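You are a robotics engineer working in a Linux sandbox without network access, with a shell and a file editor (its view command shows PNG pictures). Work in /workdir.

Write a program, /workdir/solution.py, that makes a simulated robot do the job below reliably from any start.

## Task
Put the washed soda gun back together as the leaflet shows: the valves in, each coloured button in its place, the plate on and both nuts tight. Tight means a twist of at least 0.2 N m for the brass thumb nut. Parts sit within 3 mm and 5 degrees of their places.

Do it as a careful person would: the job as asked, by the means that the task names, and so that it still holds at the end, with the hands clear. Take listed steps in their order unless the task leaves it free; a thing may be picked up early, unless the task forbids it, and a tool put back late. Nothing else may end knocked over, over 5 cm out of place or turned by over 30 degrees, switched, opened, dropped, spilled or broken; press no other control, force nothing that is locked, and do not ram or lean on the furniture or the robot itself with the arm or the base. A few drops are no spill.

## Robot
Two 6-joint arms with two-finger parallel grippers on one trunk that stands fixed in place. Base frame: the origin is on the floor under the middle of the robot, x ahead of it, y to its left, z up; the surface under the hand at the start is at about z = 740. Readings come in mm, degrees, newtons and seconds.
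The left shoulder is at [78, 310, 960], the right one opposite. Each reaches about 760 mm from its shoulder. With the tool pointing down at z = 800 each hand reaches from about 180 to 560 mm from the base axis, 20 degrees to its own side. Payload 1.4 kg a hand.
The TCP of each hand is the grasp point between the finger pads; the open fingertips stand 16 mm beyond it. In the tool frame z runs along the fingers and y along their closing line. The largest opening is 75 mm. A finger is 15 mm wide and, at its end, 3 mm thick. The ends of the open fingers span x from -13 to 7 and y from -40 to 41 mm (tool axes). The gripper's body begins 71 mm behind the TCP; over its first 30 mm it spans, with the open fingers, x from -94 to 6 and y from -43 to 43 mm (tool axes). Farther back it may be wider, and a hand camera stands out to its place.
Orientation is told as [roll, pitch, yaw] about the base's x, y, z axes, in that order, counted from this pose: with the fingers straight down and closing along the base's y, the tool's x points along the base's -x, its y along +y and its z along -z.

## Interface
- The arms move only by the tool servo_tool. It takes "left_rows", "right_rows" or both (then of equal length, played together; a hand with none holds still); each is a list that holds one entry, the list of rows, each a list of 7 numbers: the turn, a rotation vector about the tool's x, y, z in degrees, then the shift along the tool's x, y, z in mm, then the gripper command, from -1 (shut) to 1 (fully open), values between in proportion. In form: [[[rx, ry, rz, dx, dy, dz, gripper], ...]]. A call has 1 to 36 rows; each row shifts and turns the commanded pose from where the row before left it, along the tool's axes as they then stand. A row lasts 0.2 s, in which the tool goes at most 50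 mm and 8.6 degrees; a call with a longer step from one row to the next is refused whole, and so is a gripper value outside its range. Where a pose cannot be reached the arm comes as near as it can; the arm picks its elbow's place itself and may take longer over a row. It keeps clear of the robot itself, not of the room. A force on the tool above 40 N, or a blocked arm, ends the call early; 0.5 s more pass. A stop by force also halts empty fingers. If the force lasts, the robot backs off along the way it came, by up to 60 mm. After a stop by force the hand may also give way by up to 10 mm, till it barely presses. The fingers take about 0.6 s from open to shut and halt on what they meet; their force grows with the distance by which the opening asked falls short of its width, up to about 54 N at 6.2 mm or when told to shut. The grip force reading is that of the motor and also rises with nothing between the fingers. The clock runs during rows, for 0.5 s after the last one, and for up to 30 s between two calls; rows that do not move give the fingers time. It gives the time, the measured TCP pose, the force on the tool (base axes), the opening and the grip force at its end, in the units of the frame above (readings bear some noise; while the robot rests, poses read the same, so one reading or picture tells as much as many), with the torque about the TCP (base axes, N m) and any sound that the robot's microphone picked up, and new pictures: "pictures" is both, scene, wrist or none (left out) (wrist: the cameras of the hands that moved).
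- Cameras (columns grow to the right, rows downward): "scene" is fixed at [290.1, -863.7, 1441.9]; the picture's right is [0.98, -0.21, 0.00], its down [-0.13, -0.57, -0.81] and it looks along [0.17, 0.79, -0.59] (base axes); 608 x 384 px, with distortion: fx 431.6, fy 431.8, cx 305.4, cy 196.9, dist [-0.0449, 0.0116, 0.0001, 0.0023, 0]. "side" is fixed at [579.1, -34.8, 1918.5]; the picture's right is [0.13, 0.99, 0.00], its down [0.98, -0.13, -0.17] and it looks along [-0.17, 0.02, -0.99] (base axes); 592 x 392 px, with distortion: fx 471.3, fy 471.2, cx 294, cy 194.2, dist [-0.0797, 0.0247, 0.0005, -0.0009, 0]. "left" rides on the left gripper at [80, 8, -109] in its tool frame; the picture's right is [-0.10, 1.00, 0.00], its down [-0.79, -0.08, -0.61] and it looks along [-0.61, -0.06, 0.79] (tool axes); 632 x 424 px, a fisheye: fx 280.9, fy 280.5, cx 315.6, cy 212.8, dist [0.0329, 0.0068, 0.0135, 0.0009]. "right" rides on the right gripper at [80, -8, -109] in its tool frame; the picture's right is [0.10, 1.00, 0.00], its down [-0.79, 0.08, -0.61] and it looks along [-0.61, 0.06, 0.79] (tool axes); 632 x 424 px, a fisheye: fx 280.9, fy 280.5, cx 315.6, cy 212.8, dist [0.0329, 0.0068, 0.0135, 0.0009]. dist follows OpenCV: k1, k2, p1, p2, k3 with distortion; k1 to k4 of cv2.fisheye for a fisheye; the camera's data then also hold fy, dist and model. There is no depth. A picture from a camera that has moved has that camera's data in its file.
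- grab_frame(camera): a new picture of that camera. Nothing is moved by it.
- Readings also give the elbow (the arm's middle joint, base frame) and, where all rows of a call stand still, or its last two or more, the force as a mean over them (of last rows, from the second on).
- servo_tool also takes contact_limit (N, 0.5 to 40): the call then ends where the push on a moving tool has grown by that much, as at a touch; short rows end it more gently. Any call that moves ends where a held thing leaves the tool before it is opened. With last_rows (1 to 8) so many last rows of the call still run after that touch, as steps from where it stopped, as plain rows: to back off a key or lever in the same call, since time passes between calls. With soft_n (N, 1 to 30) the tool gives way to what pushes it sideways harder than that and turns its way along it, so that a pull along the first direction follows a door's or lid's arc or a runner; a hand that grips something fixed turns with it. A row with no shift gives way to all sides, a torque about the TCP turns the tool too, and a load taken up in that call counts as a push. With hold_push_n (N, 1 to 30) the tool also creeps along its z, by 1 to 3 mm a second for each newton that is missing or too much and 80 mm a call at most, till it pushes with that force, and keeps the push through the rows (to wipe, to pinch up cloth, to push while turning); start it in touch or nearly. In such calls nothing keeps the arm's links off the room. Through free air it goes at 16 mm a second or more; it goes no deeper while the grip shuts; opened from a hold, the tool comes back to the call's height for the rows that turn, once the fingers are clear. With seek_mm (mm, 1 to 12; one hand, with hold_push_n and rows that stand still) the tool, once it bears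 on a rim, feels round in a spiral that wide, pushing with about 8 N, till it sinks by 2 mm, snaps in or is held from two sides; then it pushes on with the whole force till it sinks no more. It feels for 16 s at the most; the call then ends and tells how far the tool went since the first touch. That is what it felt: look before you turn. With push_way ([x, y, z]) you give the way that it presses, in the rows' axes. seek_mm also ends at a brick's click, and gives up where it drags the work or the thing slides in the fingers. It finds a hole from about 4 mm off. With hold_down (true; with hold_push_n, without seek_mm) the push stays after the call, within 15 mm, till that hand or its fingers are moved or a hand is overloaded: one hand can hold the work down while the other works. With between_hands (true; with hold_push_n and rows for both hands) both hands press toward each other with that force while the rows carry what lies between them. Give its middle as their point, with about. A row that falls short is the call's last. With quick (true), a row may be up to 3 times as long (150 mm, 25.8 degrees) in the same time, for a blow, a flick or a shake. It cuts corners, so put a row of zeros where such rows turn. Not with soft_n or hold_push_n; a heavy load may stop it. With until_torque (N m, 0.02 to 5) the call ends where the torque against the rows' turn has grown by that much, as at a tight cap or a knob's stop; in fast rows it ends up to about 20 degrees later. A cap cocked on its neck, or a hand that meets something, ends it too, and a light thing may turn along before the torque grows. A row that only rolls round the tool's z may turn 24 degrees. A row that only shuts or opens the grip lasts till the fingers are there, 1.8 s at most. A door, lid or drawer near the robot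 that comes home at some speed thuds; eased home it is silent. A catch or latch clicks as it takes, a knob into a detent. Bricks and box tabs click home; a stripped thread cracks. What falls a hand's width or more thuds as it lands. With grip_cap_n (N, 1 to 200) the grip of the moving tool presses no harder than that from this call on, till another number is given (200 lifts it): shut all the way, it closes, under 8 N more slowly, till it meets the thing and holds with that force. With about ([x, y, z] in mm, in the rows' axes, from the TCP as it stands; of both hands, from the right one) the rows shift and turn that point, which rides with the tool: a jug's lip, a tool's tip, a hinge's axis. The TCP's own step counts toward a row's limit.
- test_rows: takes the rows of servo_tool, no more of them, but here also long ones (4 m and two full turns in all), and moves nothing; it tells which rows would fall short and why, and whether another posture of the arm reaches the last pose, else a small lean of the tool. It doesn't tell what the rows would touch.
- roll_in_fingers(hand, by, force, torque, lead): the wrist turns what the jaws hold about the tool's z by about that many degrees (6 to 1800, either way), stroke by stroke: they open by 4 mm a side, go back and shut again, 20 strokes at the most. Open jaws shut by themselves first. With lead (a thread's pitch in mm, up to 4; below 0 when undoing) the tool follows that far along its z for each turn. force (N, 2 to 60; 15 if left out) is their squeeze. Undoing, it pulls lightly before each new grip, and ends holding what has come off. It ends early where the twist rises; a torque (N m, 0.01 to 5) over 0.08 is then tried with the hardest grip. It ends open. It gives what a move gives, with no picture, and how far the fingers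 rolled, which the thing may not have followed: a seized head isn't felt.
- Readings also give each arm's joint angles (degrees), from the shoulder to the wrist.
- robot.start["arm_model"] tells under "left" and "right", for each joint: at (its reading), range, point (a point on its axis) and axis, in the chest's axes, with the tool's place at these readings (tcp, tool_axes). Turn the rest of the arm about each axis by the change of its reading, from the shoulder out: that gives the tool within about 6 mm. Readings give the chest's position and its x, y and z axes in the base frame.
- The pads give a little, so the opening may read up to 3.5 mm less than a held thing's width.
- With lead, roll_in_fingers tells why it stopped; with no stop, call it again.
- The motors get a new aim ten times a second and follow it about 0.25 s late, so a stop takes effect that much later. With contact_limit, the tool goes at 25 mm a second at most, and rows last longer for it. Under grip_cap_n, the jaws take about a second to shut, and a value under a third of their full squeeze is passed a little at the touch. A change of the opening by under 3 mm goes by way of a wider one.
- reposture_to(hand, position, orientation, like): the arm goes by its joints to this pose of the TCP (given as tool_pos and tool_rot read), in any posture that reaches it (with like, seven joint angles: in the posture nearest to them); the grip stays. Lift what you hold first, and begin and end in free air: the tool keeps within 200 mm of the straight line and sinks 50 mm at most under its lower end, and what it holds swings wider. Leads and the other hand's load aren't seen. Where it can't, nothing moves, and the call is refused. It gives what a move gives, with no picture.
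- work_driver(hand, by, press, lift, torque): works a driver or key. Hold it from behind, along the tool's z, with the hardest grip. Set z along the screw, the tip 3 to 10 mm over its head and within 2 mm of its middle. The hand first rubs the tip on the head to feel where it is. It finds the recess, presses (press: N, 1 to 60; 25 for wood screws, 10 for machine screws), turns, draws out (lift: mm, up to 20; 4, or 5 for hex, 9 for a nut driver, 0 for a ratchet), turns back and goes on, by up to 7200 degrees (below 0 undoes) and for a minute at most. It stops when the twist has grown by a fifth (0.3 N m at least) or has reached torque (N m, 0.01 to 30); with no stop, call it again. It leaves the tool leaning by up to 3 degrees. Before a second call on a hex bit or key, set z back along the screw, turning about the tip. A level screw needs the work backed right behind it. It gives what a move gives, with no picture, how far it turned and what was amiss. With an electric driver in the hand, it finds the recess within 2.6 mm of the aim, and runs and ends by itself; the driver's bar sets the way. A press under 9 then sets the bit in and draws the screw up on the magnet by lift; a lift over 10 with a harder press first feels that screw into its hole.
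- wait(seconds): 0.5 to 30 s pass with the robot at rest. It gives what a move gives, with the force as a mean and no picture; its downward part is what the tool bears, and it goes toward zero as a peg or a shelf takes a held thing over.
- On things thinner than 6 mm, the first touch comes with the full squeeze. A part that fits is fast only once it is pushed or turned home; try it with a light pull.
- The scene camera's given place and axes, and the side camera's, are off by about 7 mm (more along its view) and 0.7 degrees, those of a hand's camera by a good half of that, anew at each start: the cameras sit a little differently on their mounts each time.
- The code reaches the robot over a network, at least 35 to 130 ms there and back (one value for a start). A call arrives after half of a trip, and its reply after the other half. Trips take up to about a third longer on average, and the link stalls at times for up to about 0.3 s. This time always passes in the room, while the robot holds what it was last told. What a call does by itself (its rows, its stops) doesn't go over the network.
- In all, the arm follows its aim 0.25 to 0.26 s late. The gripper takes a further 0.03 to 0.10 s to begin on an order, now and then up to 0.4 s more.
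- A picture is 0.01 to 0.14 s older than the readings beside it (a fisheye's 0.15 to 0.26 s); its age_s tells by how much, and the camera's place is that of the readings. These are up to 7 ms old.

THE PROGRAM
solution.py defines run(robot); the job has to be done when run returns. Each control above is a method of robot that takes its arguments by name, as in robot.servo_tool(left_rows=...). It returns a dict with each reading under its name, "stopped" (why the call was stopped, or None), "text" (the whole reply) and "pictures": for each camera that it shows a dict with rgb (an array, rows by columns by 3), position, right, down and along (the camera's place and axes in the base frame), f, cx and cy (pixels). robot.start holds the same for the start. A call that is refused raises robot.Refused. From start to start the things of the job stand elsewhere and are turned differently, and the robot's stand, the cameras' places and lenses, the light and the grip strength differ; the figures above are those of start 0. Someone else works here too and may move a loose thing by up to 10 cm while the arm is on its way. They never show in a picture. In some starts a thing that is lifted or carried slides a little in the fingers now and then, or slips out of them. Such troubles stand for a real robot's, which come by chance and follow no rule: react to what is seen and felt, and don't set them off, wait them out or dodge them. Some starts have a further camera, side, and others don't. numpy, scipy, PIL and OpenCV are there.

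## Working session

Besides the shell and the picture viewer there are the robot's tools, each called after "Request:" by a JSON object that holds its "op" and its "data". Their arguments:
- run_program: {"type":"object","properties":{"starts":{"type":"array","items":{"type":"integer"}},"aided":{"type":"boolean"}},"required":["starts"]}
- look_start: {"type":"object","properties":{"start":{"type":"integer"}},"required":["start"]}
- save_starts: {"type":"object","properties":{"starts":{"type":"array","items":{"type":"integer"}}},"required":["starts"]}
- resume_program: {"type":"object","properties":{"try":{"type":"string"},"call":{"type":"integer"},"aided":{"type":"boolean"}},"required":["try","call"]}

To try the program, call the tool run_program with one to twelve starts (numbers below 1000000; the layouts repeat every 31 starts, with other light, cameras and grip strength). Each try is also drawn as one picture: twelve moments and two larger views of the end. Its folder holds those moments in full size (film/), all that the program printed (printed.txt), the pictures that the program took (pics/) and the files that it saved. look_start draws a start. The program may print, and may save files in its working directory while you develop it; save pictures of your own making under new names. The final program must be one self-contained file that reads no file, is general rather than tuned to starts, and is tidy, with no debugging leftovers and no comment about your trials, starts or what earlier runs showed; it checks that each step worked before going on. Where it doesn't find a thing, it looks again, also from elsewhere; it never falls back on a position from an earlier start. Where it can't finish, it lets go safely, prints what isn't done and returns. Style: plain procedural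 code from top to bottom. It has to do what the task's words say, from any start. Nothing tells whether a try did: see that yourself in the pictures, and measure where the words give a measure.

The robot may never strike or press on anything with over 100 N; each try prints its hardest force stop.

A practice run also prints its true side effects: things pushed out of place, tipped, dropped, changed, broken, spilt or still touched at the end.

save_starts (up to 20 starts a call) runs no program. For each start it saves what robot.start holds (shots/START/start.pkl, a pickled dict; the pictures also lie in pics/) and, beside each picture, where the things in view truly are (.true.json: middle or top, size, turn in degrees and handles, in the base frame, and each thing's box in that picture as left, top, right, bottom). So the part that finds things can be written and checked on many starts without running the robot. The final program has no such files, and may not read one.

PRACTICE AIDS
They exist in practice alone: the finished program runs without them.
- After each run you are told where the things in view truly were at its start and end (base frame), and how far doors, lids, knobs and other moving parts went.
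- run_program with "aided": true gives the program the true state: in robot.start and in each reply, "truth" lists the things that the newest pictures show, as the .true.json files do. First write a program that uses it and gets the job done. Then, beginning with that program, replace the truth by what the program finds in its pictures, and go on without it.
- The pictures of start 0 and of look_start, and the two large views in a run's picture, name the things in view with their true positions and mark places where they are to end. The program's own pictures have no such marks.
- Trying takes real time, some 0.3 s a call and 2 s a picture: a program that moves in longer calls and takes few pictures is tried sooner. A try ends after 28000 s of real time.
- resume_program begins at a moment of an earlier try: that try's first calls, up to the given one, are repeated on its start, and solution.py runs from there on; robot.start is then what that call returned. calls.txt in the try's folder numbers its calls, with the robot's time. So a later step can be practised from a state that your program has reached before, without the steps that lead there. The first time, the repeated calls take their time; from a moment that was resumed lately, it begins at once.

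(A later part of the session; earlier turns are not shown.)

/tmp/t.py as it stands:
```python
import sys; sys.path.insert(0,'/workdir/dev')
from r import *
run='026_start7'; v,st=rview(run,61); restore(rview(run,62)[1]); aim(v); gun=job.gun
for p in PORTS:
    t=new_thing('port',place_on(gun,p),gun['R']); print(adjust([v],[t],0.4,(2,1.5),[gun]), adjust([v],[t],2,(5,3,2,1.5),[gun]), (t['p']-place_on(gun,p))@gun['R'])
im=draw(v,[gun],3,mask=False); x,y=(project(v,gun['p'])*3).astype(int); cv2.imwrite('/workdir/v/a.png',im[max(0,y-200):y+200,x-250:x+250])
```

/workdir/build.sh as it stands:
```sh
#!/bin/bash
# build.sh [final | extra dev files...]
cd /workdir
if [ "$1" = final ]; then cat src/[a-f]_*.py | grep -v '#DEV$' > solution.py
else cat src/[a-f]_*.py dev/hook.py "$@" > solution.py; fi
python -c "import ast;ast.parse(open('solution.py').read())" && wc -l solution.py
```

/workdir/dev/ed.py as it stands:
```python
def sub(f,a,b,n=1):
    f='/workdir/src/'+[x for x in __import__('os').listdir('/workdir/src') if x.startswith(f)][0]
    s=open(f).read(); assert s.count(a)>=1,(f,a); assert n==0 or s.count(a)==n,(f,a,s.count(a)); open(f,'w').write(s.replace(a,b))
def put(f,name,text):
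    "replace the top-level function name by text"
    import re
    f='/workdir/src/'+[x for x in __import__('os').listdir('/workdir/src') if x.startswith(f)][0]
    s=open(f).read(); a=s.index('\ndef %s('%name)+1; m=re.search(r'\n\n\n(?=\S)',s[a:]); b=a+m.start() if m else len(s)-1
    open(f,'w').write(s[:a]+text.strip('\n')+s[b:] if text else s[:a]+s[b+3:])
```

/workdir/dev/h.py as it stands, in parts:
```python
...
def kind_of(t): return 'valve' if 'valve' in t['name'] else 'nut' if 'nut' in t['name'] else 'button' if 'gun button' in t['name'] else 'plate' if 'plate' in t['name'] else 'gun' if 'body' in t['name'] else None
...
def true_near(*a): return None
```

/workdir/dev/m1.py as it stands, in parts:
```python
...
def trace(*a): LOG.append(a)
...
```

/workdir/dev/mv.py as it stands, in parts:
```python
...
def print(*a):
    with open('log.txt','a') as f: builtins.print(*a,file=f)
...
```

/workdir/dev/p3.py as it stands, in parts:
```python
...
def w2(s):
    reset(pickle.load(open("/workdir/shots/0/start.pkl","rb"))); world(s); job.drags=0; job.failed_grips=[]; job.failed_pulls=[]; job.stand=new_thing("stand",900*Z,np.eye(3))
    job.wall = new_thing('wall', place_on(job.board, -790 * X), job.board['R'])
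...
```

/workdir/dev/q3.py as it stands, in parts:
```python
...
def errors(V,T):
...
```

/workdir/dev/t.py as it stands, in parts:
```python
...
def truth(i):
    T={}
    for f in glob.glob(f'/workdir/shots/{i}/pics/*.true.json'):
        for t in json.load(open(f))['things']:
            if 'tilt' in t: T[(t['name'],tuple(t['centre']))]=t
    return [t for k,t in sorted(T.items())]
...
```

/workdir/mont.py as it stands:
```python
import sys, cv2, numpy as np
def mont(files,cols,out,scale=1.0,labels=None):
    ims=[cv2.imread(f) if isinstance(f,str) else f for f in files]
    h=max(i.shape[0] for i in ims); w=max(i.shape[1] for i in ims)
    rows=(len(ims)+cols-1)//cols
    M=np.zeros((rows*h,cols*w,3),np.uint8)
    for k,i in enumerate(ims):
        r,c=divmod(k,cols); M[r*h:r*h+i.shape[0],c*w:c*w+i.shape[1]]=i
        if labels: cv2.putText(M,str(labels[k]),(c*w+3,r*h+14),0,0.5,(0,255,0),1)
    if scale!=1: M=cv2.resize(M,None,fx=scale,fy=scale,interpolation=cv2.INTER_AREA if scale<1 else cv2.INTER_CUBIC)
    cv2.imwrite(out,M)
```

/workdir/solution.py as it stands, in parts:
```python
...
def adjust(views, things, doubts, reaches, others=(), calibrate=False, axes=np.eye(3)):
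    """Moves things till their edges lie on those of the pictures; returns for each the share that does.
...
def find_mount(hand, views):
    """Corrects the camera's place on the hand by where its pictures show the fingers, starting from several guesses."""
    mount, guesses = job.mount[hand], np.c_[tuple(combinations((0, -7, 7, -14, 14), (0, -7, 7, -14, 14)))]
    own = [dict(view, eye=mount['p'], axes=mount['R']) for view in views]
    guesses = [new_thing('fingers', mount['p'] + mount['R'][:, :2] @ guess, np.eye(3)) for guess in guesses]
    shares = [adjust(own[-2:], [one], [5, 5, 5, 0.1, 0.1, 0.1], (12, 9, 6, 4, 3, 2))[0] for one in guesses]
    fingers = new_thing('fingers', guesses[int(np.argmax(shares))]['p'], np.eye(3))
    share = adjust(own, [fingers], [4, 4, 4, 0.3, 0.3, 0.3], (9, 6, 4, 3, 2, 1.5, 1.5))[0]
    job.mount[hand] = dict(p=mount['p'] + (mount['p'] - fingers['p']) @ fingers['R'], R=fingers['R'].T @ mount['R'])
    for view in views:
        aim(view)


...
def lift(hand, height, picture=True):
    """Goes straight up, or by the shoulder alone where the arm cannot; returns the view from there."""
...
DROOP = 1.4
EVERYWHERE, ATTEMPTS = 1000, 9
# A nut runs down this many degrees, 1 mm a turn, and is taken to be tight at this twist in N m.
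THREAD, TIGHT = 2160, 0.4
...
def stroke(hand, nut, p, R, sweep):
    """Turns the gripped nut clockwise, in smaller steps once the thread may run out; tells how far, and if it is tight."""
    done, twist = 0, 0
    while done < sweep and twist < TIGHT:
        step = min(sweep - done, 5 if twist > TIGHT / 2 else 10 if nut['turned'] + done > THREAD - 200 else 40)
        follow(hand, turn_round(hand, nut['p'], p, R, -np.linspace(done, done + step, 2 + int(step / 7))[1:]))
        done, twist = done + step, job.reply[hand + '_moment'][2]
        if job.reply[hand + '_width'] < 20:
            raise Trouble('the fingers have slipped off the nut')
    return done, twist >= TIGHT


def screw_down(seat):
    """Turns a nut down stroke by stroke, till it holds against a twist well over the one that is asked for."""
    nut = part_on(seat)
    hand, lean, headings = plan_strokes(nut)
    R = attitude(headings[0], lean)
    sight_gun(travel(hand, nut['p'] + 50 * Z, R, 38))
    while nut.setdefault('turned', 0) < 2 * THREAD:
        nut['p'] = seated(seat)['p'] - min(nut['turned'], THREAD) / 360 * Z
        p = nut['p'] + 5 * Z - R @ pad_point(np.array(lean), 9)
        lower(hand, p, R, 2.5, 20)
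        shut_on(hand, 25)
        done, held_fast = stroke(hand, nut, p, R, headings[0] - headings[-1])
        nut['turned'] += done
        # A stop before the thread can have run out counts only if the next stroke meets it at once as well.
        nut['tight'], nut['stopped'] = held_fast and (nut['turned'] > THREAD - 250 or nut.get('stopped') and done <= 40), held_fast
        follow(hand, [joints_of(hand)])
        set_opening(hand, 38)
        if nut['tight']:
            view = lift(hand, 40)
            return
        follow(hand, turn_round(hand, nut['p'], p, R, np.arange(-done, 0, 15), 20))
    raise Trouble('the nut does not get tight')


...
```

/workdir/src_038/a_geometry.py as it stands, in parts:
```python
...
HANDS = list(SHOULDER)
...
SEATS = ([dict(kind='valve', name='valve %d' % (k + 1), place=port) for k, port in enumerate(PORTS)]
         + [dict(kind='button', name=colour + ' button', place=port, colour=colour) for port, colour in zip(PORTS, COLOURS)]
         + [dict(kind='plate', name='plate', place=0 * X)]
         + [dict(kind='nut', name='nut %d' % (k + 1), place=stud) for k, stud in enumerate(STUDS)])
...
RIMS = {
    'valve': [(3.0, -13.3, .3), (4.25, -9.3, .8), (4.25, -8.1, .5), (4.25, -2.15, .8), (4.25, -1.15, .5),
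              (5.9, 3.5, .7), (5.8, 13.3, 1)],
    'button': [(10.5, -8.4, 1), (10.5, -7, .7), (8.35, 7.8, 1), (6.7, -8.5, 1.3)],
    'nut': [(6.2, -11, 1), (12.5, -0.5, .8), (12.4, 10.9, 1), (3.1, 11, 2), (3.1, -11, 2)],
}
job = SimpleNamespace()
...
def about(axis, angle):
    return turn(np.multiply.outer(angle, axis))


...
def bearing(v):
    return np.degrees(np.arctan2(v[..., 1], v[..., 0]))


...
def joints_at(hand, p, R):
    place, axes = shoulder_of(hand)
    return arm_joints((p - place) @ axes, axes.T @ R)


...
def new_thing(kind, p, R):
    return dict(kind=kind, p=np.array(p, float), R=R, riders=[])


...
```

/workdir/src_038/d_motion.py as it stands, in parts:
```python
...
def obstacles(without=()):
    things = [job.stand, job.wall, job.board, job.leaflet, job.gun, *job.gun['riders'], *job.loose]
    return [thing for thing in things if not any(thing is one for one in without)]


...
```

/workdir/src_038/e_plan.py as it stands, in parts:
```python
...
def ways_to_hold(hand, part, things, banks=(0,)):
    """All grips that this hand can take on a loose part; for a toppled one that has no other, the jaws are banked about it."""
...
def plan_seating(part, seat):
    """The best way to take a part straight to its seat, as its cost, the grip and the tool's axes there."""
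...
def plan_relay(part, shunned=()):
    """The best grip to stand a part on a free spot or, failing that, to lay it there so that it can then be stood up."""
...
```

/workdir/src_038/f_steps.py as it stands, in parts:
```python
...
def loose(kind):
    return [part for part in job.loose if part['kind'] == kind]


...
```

```bash
cd /workdir; cat dev/p2.py | head -40; cat dev/h.py | head -40; ls shots | head -50; ls -la runs/038_start209/views | head; nproc; cat dev/hook.py
```

```text
from h import *
def world(s):
    T=tt.truth(s); pl=[t for t in T if 'plate' in t['name']][0]; y=pl['yaw']; y=y if y<0 else y-180; R=about(Z,y)
    job.plate=new_thing('plate',np.r_[pl['centre'][:2],761.5],R); job.board=new_thing('board',job.plate['p']+R@[150,70,-11.5],R)
    g=[t for t in T if 'body' in t['name']][0]; job.gun=new_thing('gun',np.r_[g['centre'][:2],837]+about(Z,g['yaw'])@[-26,0,0],about(Z,g['yaw']))
    job.leaflet=new_thing('leaflet',place_on(job.board,[330,265,122]),R@about(X,61)); job.loose=[job.plate]; rng=np.random.default_rng(s)
    for t in T:
        k=kind_of(t)
        if k in RIMS:
            p=np.array(t['centre'],float); ax=about(Z,rng.uniform(0,360))@about(Y,t['tilt'])@Z
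            job.loose.append(part_at(k,p,ax,750 if t['foot_top_z'][0]>748 else 740))
def apply(part,way):
    grip,R,laid=way; up=tilt_of(laid)<30
    trace('relay',part['kind'],part['p'].round(),'t',round(tilt_of(part)),grip['hand'],grip['heading']%360,grip['lean'],'->',laid['p'].round(),round(tilt_of(laid)))
    if part is job.plate: part.update(p=laid['p'],R=about(Z,bearing(R[:,0])))
    else: part.update(part_at(part['kind'],laid['p'],Z if up else about(Z,bearing(laid['R'][:,2]))@about(Y,LYING_TILT[part['kind']])@Z,ground_at(laid['p'])))
    return up
if __name__=='__main__':
  for s in [int(a) for a in sys.argv[1:] if a!='-v'] or range(31):
    world(s); t0=time.time(); relays=0; drags=[]; fails=[]; leans=[]
    for k in range(4):
        d=plan_drag()
        if not d: break
        stud,shift,poses,blockers=d
        for part in blockers:
            for i in range(2):
                w=plan_relay(part,poses); relays+=1
                if not w: fails.append(('blocker',part['kind'],part['p'].round())); break
                if apply(part,w): break
        job.gun=poses[0]; job.gun['p'][2]=837; drags.append((stud,int(length(shift)),len(blockers)))
    for kind,seats in (('valve',PORTS),('button',PORTS),('plate',[0*X]),('nut',STUDS)):
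        for loc in seats:
            seat=seat_of(kind,loc); C=[p for p in job.loose if p['kind']==kind]
            if not C: continue
            part=min(C,key=lambda p:from_shoulders(p['p']).min()+3*tilt_of(p))
            for i in range(4):
                cost,grip,R=plan_seating(part,seat)
                if grip: leans.append('%s%d'%(grip['hand'][0],grip['lean'])+('!%d'%cost if cost>6 else '')); break
                w=plan_relay(part); relays+=1
                if not w: break
import os, sys, glob, pickle, json, time; sys.path.insert(0,'/workdir/dev'); sys.path.insert(0,'/workdir')
for f in sorted(glob.glob('/workdir/src/[a-f]_*.py')): exec(compile(open(f).read(),f,'exec'))
from mont import mont
import t as tt
np.set_printoptions(precision=2,suppress=True,linewidth=170)
cv2.setNumThreads(1)
def reset(start):
    job.errors={h:np.zeros((2,6)) for h in HANDS}; job.mount={}
    for h in HANDS:
        pic=start['pictures'][h]; p,R=arm_pose(read_joints(start,h)); p=p+SHOULDER[h]
        job.mount[h]=dict(p=(pic['position']-p)@R,R=R.T@turn(turn_of(np.array([pic['right'],pic['down'],pic['along']]).T)))
def load(s):
    D=tt.data(s); reset(D[0][1]); V=[]
    for h,r,p in D:
        v=new_view(h,r); v['tag']=r.get('tag'); v['width']-=2*(v['width']<1); V.append(v)
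    return V
def draw(v,things,scale=2,others=(),mask=True):
    im=cv2.resize(v['rgb'][...,::-1],None,fx=scale,fy=scale,interpolation=cv2.INTER_CUBIC)
    B=[o for t in [*things,*others] for o in [t]+t['riders'] if o['kind'] in SOLIDS]
    for t in things:
        rows=edges_of(t,v)
        if t['kind']!='fingers': rows=rows[in_sight(v,open_area(v,2),rows[:,:3],B)]
        if not len(rows): continue
        for u in project(v,rows[:,:3]):
            x,y=np.rint((u+.5)*scale-.5).astype(int)
            if 0<=x<im.shape[1] and 0<=y<im.shape[0]: im[y:y+1+(scale<3),x:x+1+(scale<3)]=(0,255,0) if t['kind']!='button' else (255,0,255)
    if mask: cv2.drawContours(im,cv2.findContours(cv2.resize(open_area(v),None,fx=scale,fy=scale,interpolation=0),1,1)[0],-1,(0,0,255),1)
    return im
def fingers_in(v): return new_thing('fingers',v['eye'],v['R'])
def kind_of(t): return 'valve' if 'valve' in t['name'] else 'nut' if 'nut' in t['name'] else 'button' if 'gun button' in t['name'] else 'plate' if 'plate' in t['name'] else 'gun' if 'body' in t['name'] else None
def booted(s):
    D=tt.data(s); (board,plate,gun,shift),job.offsets,job.mount,V=pickle.load(open('/tmp/boot%d.pkl'%s,'rb'))
    for v,(h,r,p) in zip(V,D): v['rgb']=p['rgb']; v['level']=new_view(h,r)['level']
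    T=tt.truth(s); tp=[t for t in T if 'plate' in t['name']][0]
    R=about(Z,(bearing(plate['R'][:,0])-tp['yaw']+90)%180-90)
    parts=[dict(t,kind=kind_of(t),p=(np.array(t['centre'])-np.r_[tp['centre'][:2],761.5])@R.T+plate['p']) for t in T if kind_of(t) in RIMS]
    return V,board,plate,gun,parts
VERB='-v' in sys.argv
def trace(*a):
    if VERB: print('   ',*[round(float(x),2) if isinstance(x,(float,np.floating)) else x for x in a])
0
1
10
11
12
13
14
15
16
17
18
19
2
20
21
22
23
24
25
26
27
28
29
3
30
31
32
33
4
5
6
7
8
9
total 16
drwxr-xr-x 2 agent agent 12288 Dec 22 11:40 .
drwxr-xr-x 3 agent agent  4096 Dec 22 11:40 ..
2


# ---- development hooks
import pickle as _pickle, builtins as _b, time as _time, os as _os, sys as _sys
np.set_printoptions(precision=2, suppress=True, linewidth=200)
cv2.setNumThreads(1)
_n = [0]
def trace(*a):
    with open('log.txt', 'a') as f:
        _b.print('%.0f/%.0f' % (getattr(job, 'reply', {}).get('clock', 0), _time.process_time()), *[round(float(x), 2) if isinstance(x, (float, np.floating)) else x for x in a], file=f)
def print(*a):
    _b.print(*a); trace('PRINT', *a)
_calls = [0]
def said(hand, goal, rows, stopped):
    r = job.reply; _calls[0] += 1
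    p = tool_pose(hand, joints_of(hand))[0]
    trace('  .', _calls[0], hand[0], rows, p.round(1), 'off', (p - tool_pose(hand, goal)[0]).round(1), 'F', r[hand + '_contact_force'], 'Mz', r[hand + '_moment'][2], 'w', r[hand + '_width'], stopped or '',
          *[(k, r[k]) for k in r if not k.startswith(('left_', 'right_', 'chest', 'stopped', 'text', 'clock', 'truth', 'pictures')) and 'joints allow' not in k])
_new_view = new_view
def _bare(t): return t and {k: ([_bare(r) for r in v] if k == 'riders' else v) for k, v in t.items() if k != 'views'}
def new_view(hand, reply):
    v = _new_view(hand, reply); _n[0] += 1; v['n'] = _n[0]; v['truth'] = reply.get('truth')
    _os.makedirs('views', exist_ok=True)
    state = {k: getattr(job, k, None) for k in ('errors', 'mount', 'board', 'plate', 'gun', 'leaflet', 'wall', 'drags', 'loose', 'held', 'grip', 'lag', 'command', 'width')}
    state['call'] = _calls[0]
    _pickle.dump((dict(v, rgb=cv2.imencode('.png', v['rgb'], [cv2.IMWRITE_PNG_COMPRESSION, 1])[1]), state), open('views/%03d.pkl' % _n[0], 'wb'))
    trace('  view', _n[0])
    return v
def true_near(view, kind, p):
    T = [t for t in view.get('truth') or [] if {'gun': 'body', 'button': 'gun button'}.get(kind, kind) in t['name']]
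    if not T: return None
    t = min(T, key=lambda t: length(np.array(t['centre']) - p))
    return t['name'][:6], t['centre'], 'tilt', t.get('tilt'), 'yaw', t.get('yaw')
```

```bash
cd /workdir/dev; cat > n1.py <<'EOF'
from p3 import *
for t in tt.truth(23): print(t['name'],t['centre'],t.get('tilt'),t.get('yaw'))
w2(23); print(job.board['p'],bearing(job.board['R'][:,0]))
print(sorted((round(t['centre'][0]),round(t['centre'][1]),s,t['name'],t.get('tilt')) for s in range(31) for t in tt.truth(s) if kind_of(t) in RIMS)[:14])
EOF
python n1.py; timeout 200 python p3.py 23
```

```text
blue gun button [353.0, -183.0, 758.0] 0 -176.0
brass thumb nut [472.0, -126.0, 761.0] 0 38.0
brass thumb nut [509.0, -249.0, 761.0] 0 -98.0
brown gun button [411.0, -292.0, 748.0] 0 -5.0
button plate [300.0, 205.0, 761.0] 0 -90.0
green gun button [363.0, -324.0, 748.0] 0 -82.0
gun valve [247.0, 82.0, 763.0] 0 -169.0
gun valve [355.0, 400.0, 753.0] 0 36.0
gun valve [414.0, 421.0, 753.0] 0 -16.0
gun valve [508.0, 236.0, 763.0] 0 24.0
gun valve [539.0, 233.0, 753.0] 0 -105.0
gun valve [543.0, 372.0, 753.0] 0 175.0
orange gun button [200.0, 135.0, 748.0] 0 -118.0
red gun button [324.0, -231.0, 758.0] 0 -140.0
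soda gun body [523.0, 85.0, 803.0] 4 134.0
yellow gun button [367.0, 57.0, 758.0] 0 -11.0
[370.  55. 750.] -89.99999999999999
[(200, 135, 23, 'orange gun button', 0), (225, 13, 16, 'red gun button', 0), (228, 86, 9, 'orange gun button', 0), (243, 98, 29, 'gun valve', 0), (246, -45, 9, 'yellow gun button', 0), (247, 82, 23, 'gun valve', 0), (254, -291, 22, 'yellow gun button', 0), (255, -79, 12, 'brown gun button', 0), (257, -235, 18, 'red gun button', 35), (257, 177, 0, 'gun valve', 0), (267, -80, 16, 'yellow gun button', 0), (272, -103, 28, 'green gun button', 0), (277, -92, 14, 'orange gun button', 0), (278, 110, 12, 'gun valve', 0)]
23 12s drags [(0, 190, 2)] gun [424. -13.] 82 relays 2 r10 l15 l15 l20 l15 l15 l-20!6 r15 l15 r15 r15 r15 r25 r15 r20 
```

View /workdir/shots/23/pics/000_scene.png

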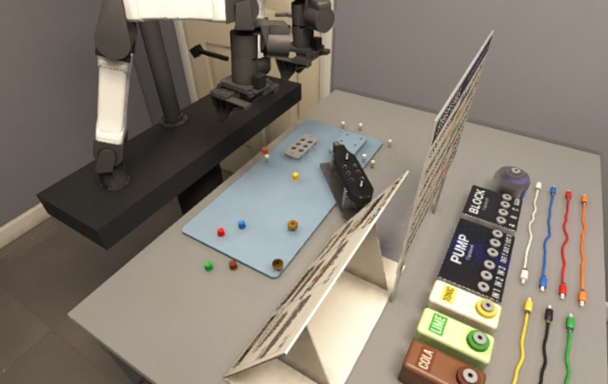

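```bash
cd /workdir/dev; cat > n2.py <<'EOF'
from p3 import *
for dx in (-15,-8,0,8,15,22):
  for dl,dr in ((0,0),):
    w2(23)
    for h in HANDS: job.errors[h][1,0]=dx
    job.stand['p'][0]=dx
    part=min(job.loose,key=lambda p:p['p'][0])
    job.gun=new_thing('gun',[424,-13,838],about(Z,82))
    job.loose=[job.plate,part]+loose('nut')
    for h in HANDS:
        W=ways_to_hold(h,part,obstacles([part]))
        print(dx,h,len(W),[(round(w['heading']),int(w['lean']),round(w['cost'],1)) for w in W[:8]])
        if W: print('    ',joints_at(h,W[0]['p'],W[0]['R']))
    c,g,R=plan_seating(part,SEATS[11]); print('  seat',c,g and (g['hand'],g['heading'],g['lean']))
    g=plan_relay(part); print('  relay',g and (g['hand'],g['heading'],g['lean'],g['cost']))
EOF
python n2.py; grep -l "" /workdir/runs/*start23/log.txt /workdir/runs/*start54/log.txt 2>/dev/null; ls /workdir/runs | grep -E "start(23|54|85|116)$"
```

```text
-15 left 47 [(290, 0, np.float64(0.4)), (0, -20, np.float64(0.5)), (290, -5, np.float64(0.5)), (340, -20, np.float64(0.5)), (350, -20, np.float64(0.5)), (10, -20, np.float64(0.5)), (330, -20, np.float64(0.5)), (20, -20, np.float64(0.6))]
     (array([-50.73,  22.34, 135.16,  23.1 ,  -0.74,  19.27]), np.float64(39.84380363876278))
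-15 right 54 [(100, 35, np.float64(0.6)), (100, 40, np.float64(0.7)), (120, 45, np.float64(0.7)), (120, 40, np.float64(0.7)), (100, 45, np.float64(0.7)), (90, 30, np.float64(0.7)), (90, 25, np.float64(0.7)), (110, 45, np.float64(0.7))]
     (array([ 65.99,  39.78, 108.11,   2.21,  19.47, -28.48]), np.float64(66.8884919753776))
  seat 1.7037051982893452 ('right', np.float64(90.0), np.float64(20.0))
  relay ('right', np.float64(90.0), np.float64(15.0), np.float64(0.735135449355264))
-8 left 15 [(340, -20, np.float64(0.5)), (330, -20, np.float64(0.5)), (350, -20, np.float64(0.6)), (0, -20, np.float64(0.6)), (10, -20, np.float64(0.7)), (20, -20, np.float64(0.8)), (290, -5, np.float64(0.8)), (30, -20, np.float64(0.9))]
     (array([-39.35,  38.28, 116.84,  44.59,  -7.07, -18.06]), np.float64(43.406419592538384))
-8 right 27 [(120, 45, np.float64(0.8)), (130, 45, np.float64(0.9)), (110, 45, np.float64(1.0)), (100, 45, np.float64(1.0)), (140, 45, np.float64(1.1)), (100, 40, np.float64(1.1)), (110, 40, np.float64(1.2)), (140, 40, np.float64(1.3))]
     (array([ 61.28,  41.68, 108.42,   2.63,  37.92, -48.85]), np.float64(50.080226984371635))
  seat 4.715214774129212 ('left', np.float64(290.0), np.float64(-5.0))
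  relay ('right', np.float64(120.0), np.float64(45.0), np.float64(0.8491797058839406))
0 left 2 [(330, -20, np.float64(0.6)), (340, -20, np.float64(0.7))]
     (array([-43.46,  38.23, 116.92,  45.05,  -5.18, -12.45]), np.float64(42.95201198506902))
0 right 8 [(140, 45, np.float64(1.4)), (150, 45, np.float64(1.6)), (130, 45, np.float64(1.6)), (150, 40, np.float64(2.1)), (160, 40, np.float64(2.3)), (160, 45, np.float64(2.5)), (170, 35, np.float64(4.7)), (170, 40, np.float64(8.1))]
     (array([ 60.64,  48.34,  93.05,  28.47,  44.84, -74.91]), np.float64(43.09253782434354))
  seat 6.3326288119191725 ('left', np.float64(330.0), np.float64(-20.0))
  relay ('left', np.float64(330.0), np.float64(-20.0), np.float64(0.5556909365852274))
8 left 0 []
8 right 3 [(150, 45, np.float64(2.2)), (160, 45, np.float64(2.5)), (170, 40, np.float64(6.7))]
     (array([ 61.34,  52.63,  84.2 ,  42.27,  45.82, -88.08]), np.float64(29.917722914347905))
  seat inf None
  relay ('right', np.float64(150.0), np.float64(45.0), np.float64(2.1507882701312724))
15 left 0 []
15 right 2 [(160, 45, np.float64(3.2)), (170, 45, np.float64(15.9))]
     (array([  62.24,   57.81,   74.05,   56.39,   45.31, -101.07]), np.float64(16.93247645410203))
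  seat inf None
  relay ('right', np.float64(160.0), np.float64(45.0), np.float64(3.1581764004662594))
22 left 0 []
22 right 1 [(170, 45, np.float64(11.5))]
     (array([  63.44,   63.64,   62.89,   70.02,   43.49, -113.13]), np.float64(4.870386745099225))
  seat inf None
  relay ('right', np.float64(170.0), np.float64(45.0), np.float64(11.53136161393317))
/workdir/runs/026_start23/log.txt
/workdir/runs/029_start23/log.txt
026_start23
029_start23
034_start23
```

```bash
cd /workdir/dev; python - <<'EOF'
from ed import *
sub('b',"    share = adjust(own, [fingers], [4, 4, 4, 0.3, 0.3, 0.3], (9, 6, 4, 3, 2, 1.5, 1.5))[0]\n    trace('mount', hand, fingers['p'] - mount['p'], share, np.sort(shares)[::-1])  #DEV",
        "    adjust(own, [fingers], [4, 4, 4, 0.3, 0.3, 0.3], (9, 6, 4, 3, 2, 1.5, 1.5))\n    trace('mount', hand, fingers['p'] - mount['p'], np.sort(shares)[::-1])  #DEV")
sub('f',"""            view = lift(hand, 40)
            trace('tight', true_near(view, 'nut', nut['p']))  #DEV
            return""","""            print('%s holds against a twist of %.2f N m' % (seat['name'], twist))
            lift(hand, 40, False)
            return""")
sub('f',"""    view = lift(hand, 40)
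    trace('gun guess', job.gun['p'], bearing(job.gun['R'][:, 0]), true_near(view, 'gun', p), true_near(view, 'board', p))  #DEV
""","""    lift(hand, 40, False)
    trace('gun guess', job.gun['p'], bearing(job.gun['R'][:, 0]))  #DEV
""")
sub('f',"tells how far, and if it is tight.","tells how far, and the last twist.")
sub('f',"    return done, twist >= TIGHT","    return done, twist")
sub('f',"""        done, held_fast = stroke(hand, nut, p, R, headings[0] - headings[-1])
        nut['turned'] += done
""","""        done, twist = stroke(hand, nut, p, R, headings[0] - headings[-1])
        nut['turned'], held_fast = nut['turned'] + done, twist >= TIGHT
""")
sub('f',"EVERYWHERE, ATTEMPTS = 1000, 9","EVERYWHERE, ATTEMPTS = 1000, 12")
EOF
cd ..; ./build.sh final; python dev/lint.py; cp -r src src_039; cp solution.py sol_039.py; python -c "import solution"
```

```text
2058 solution.py
unused top set()
job attrs set() set()
longest 140
```

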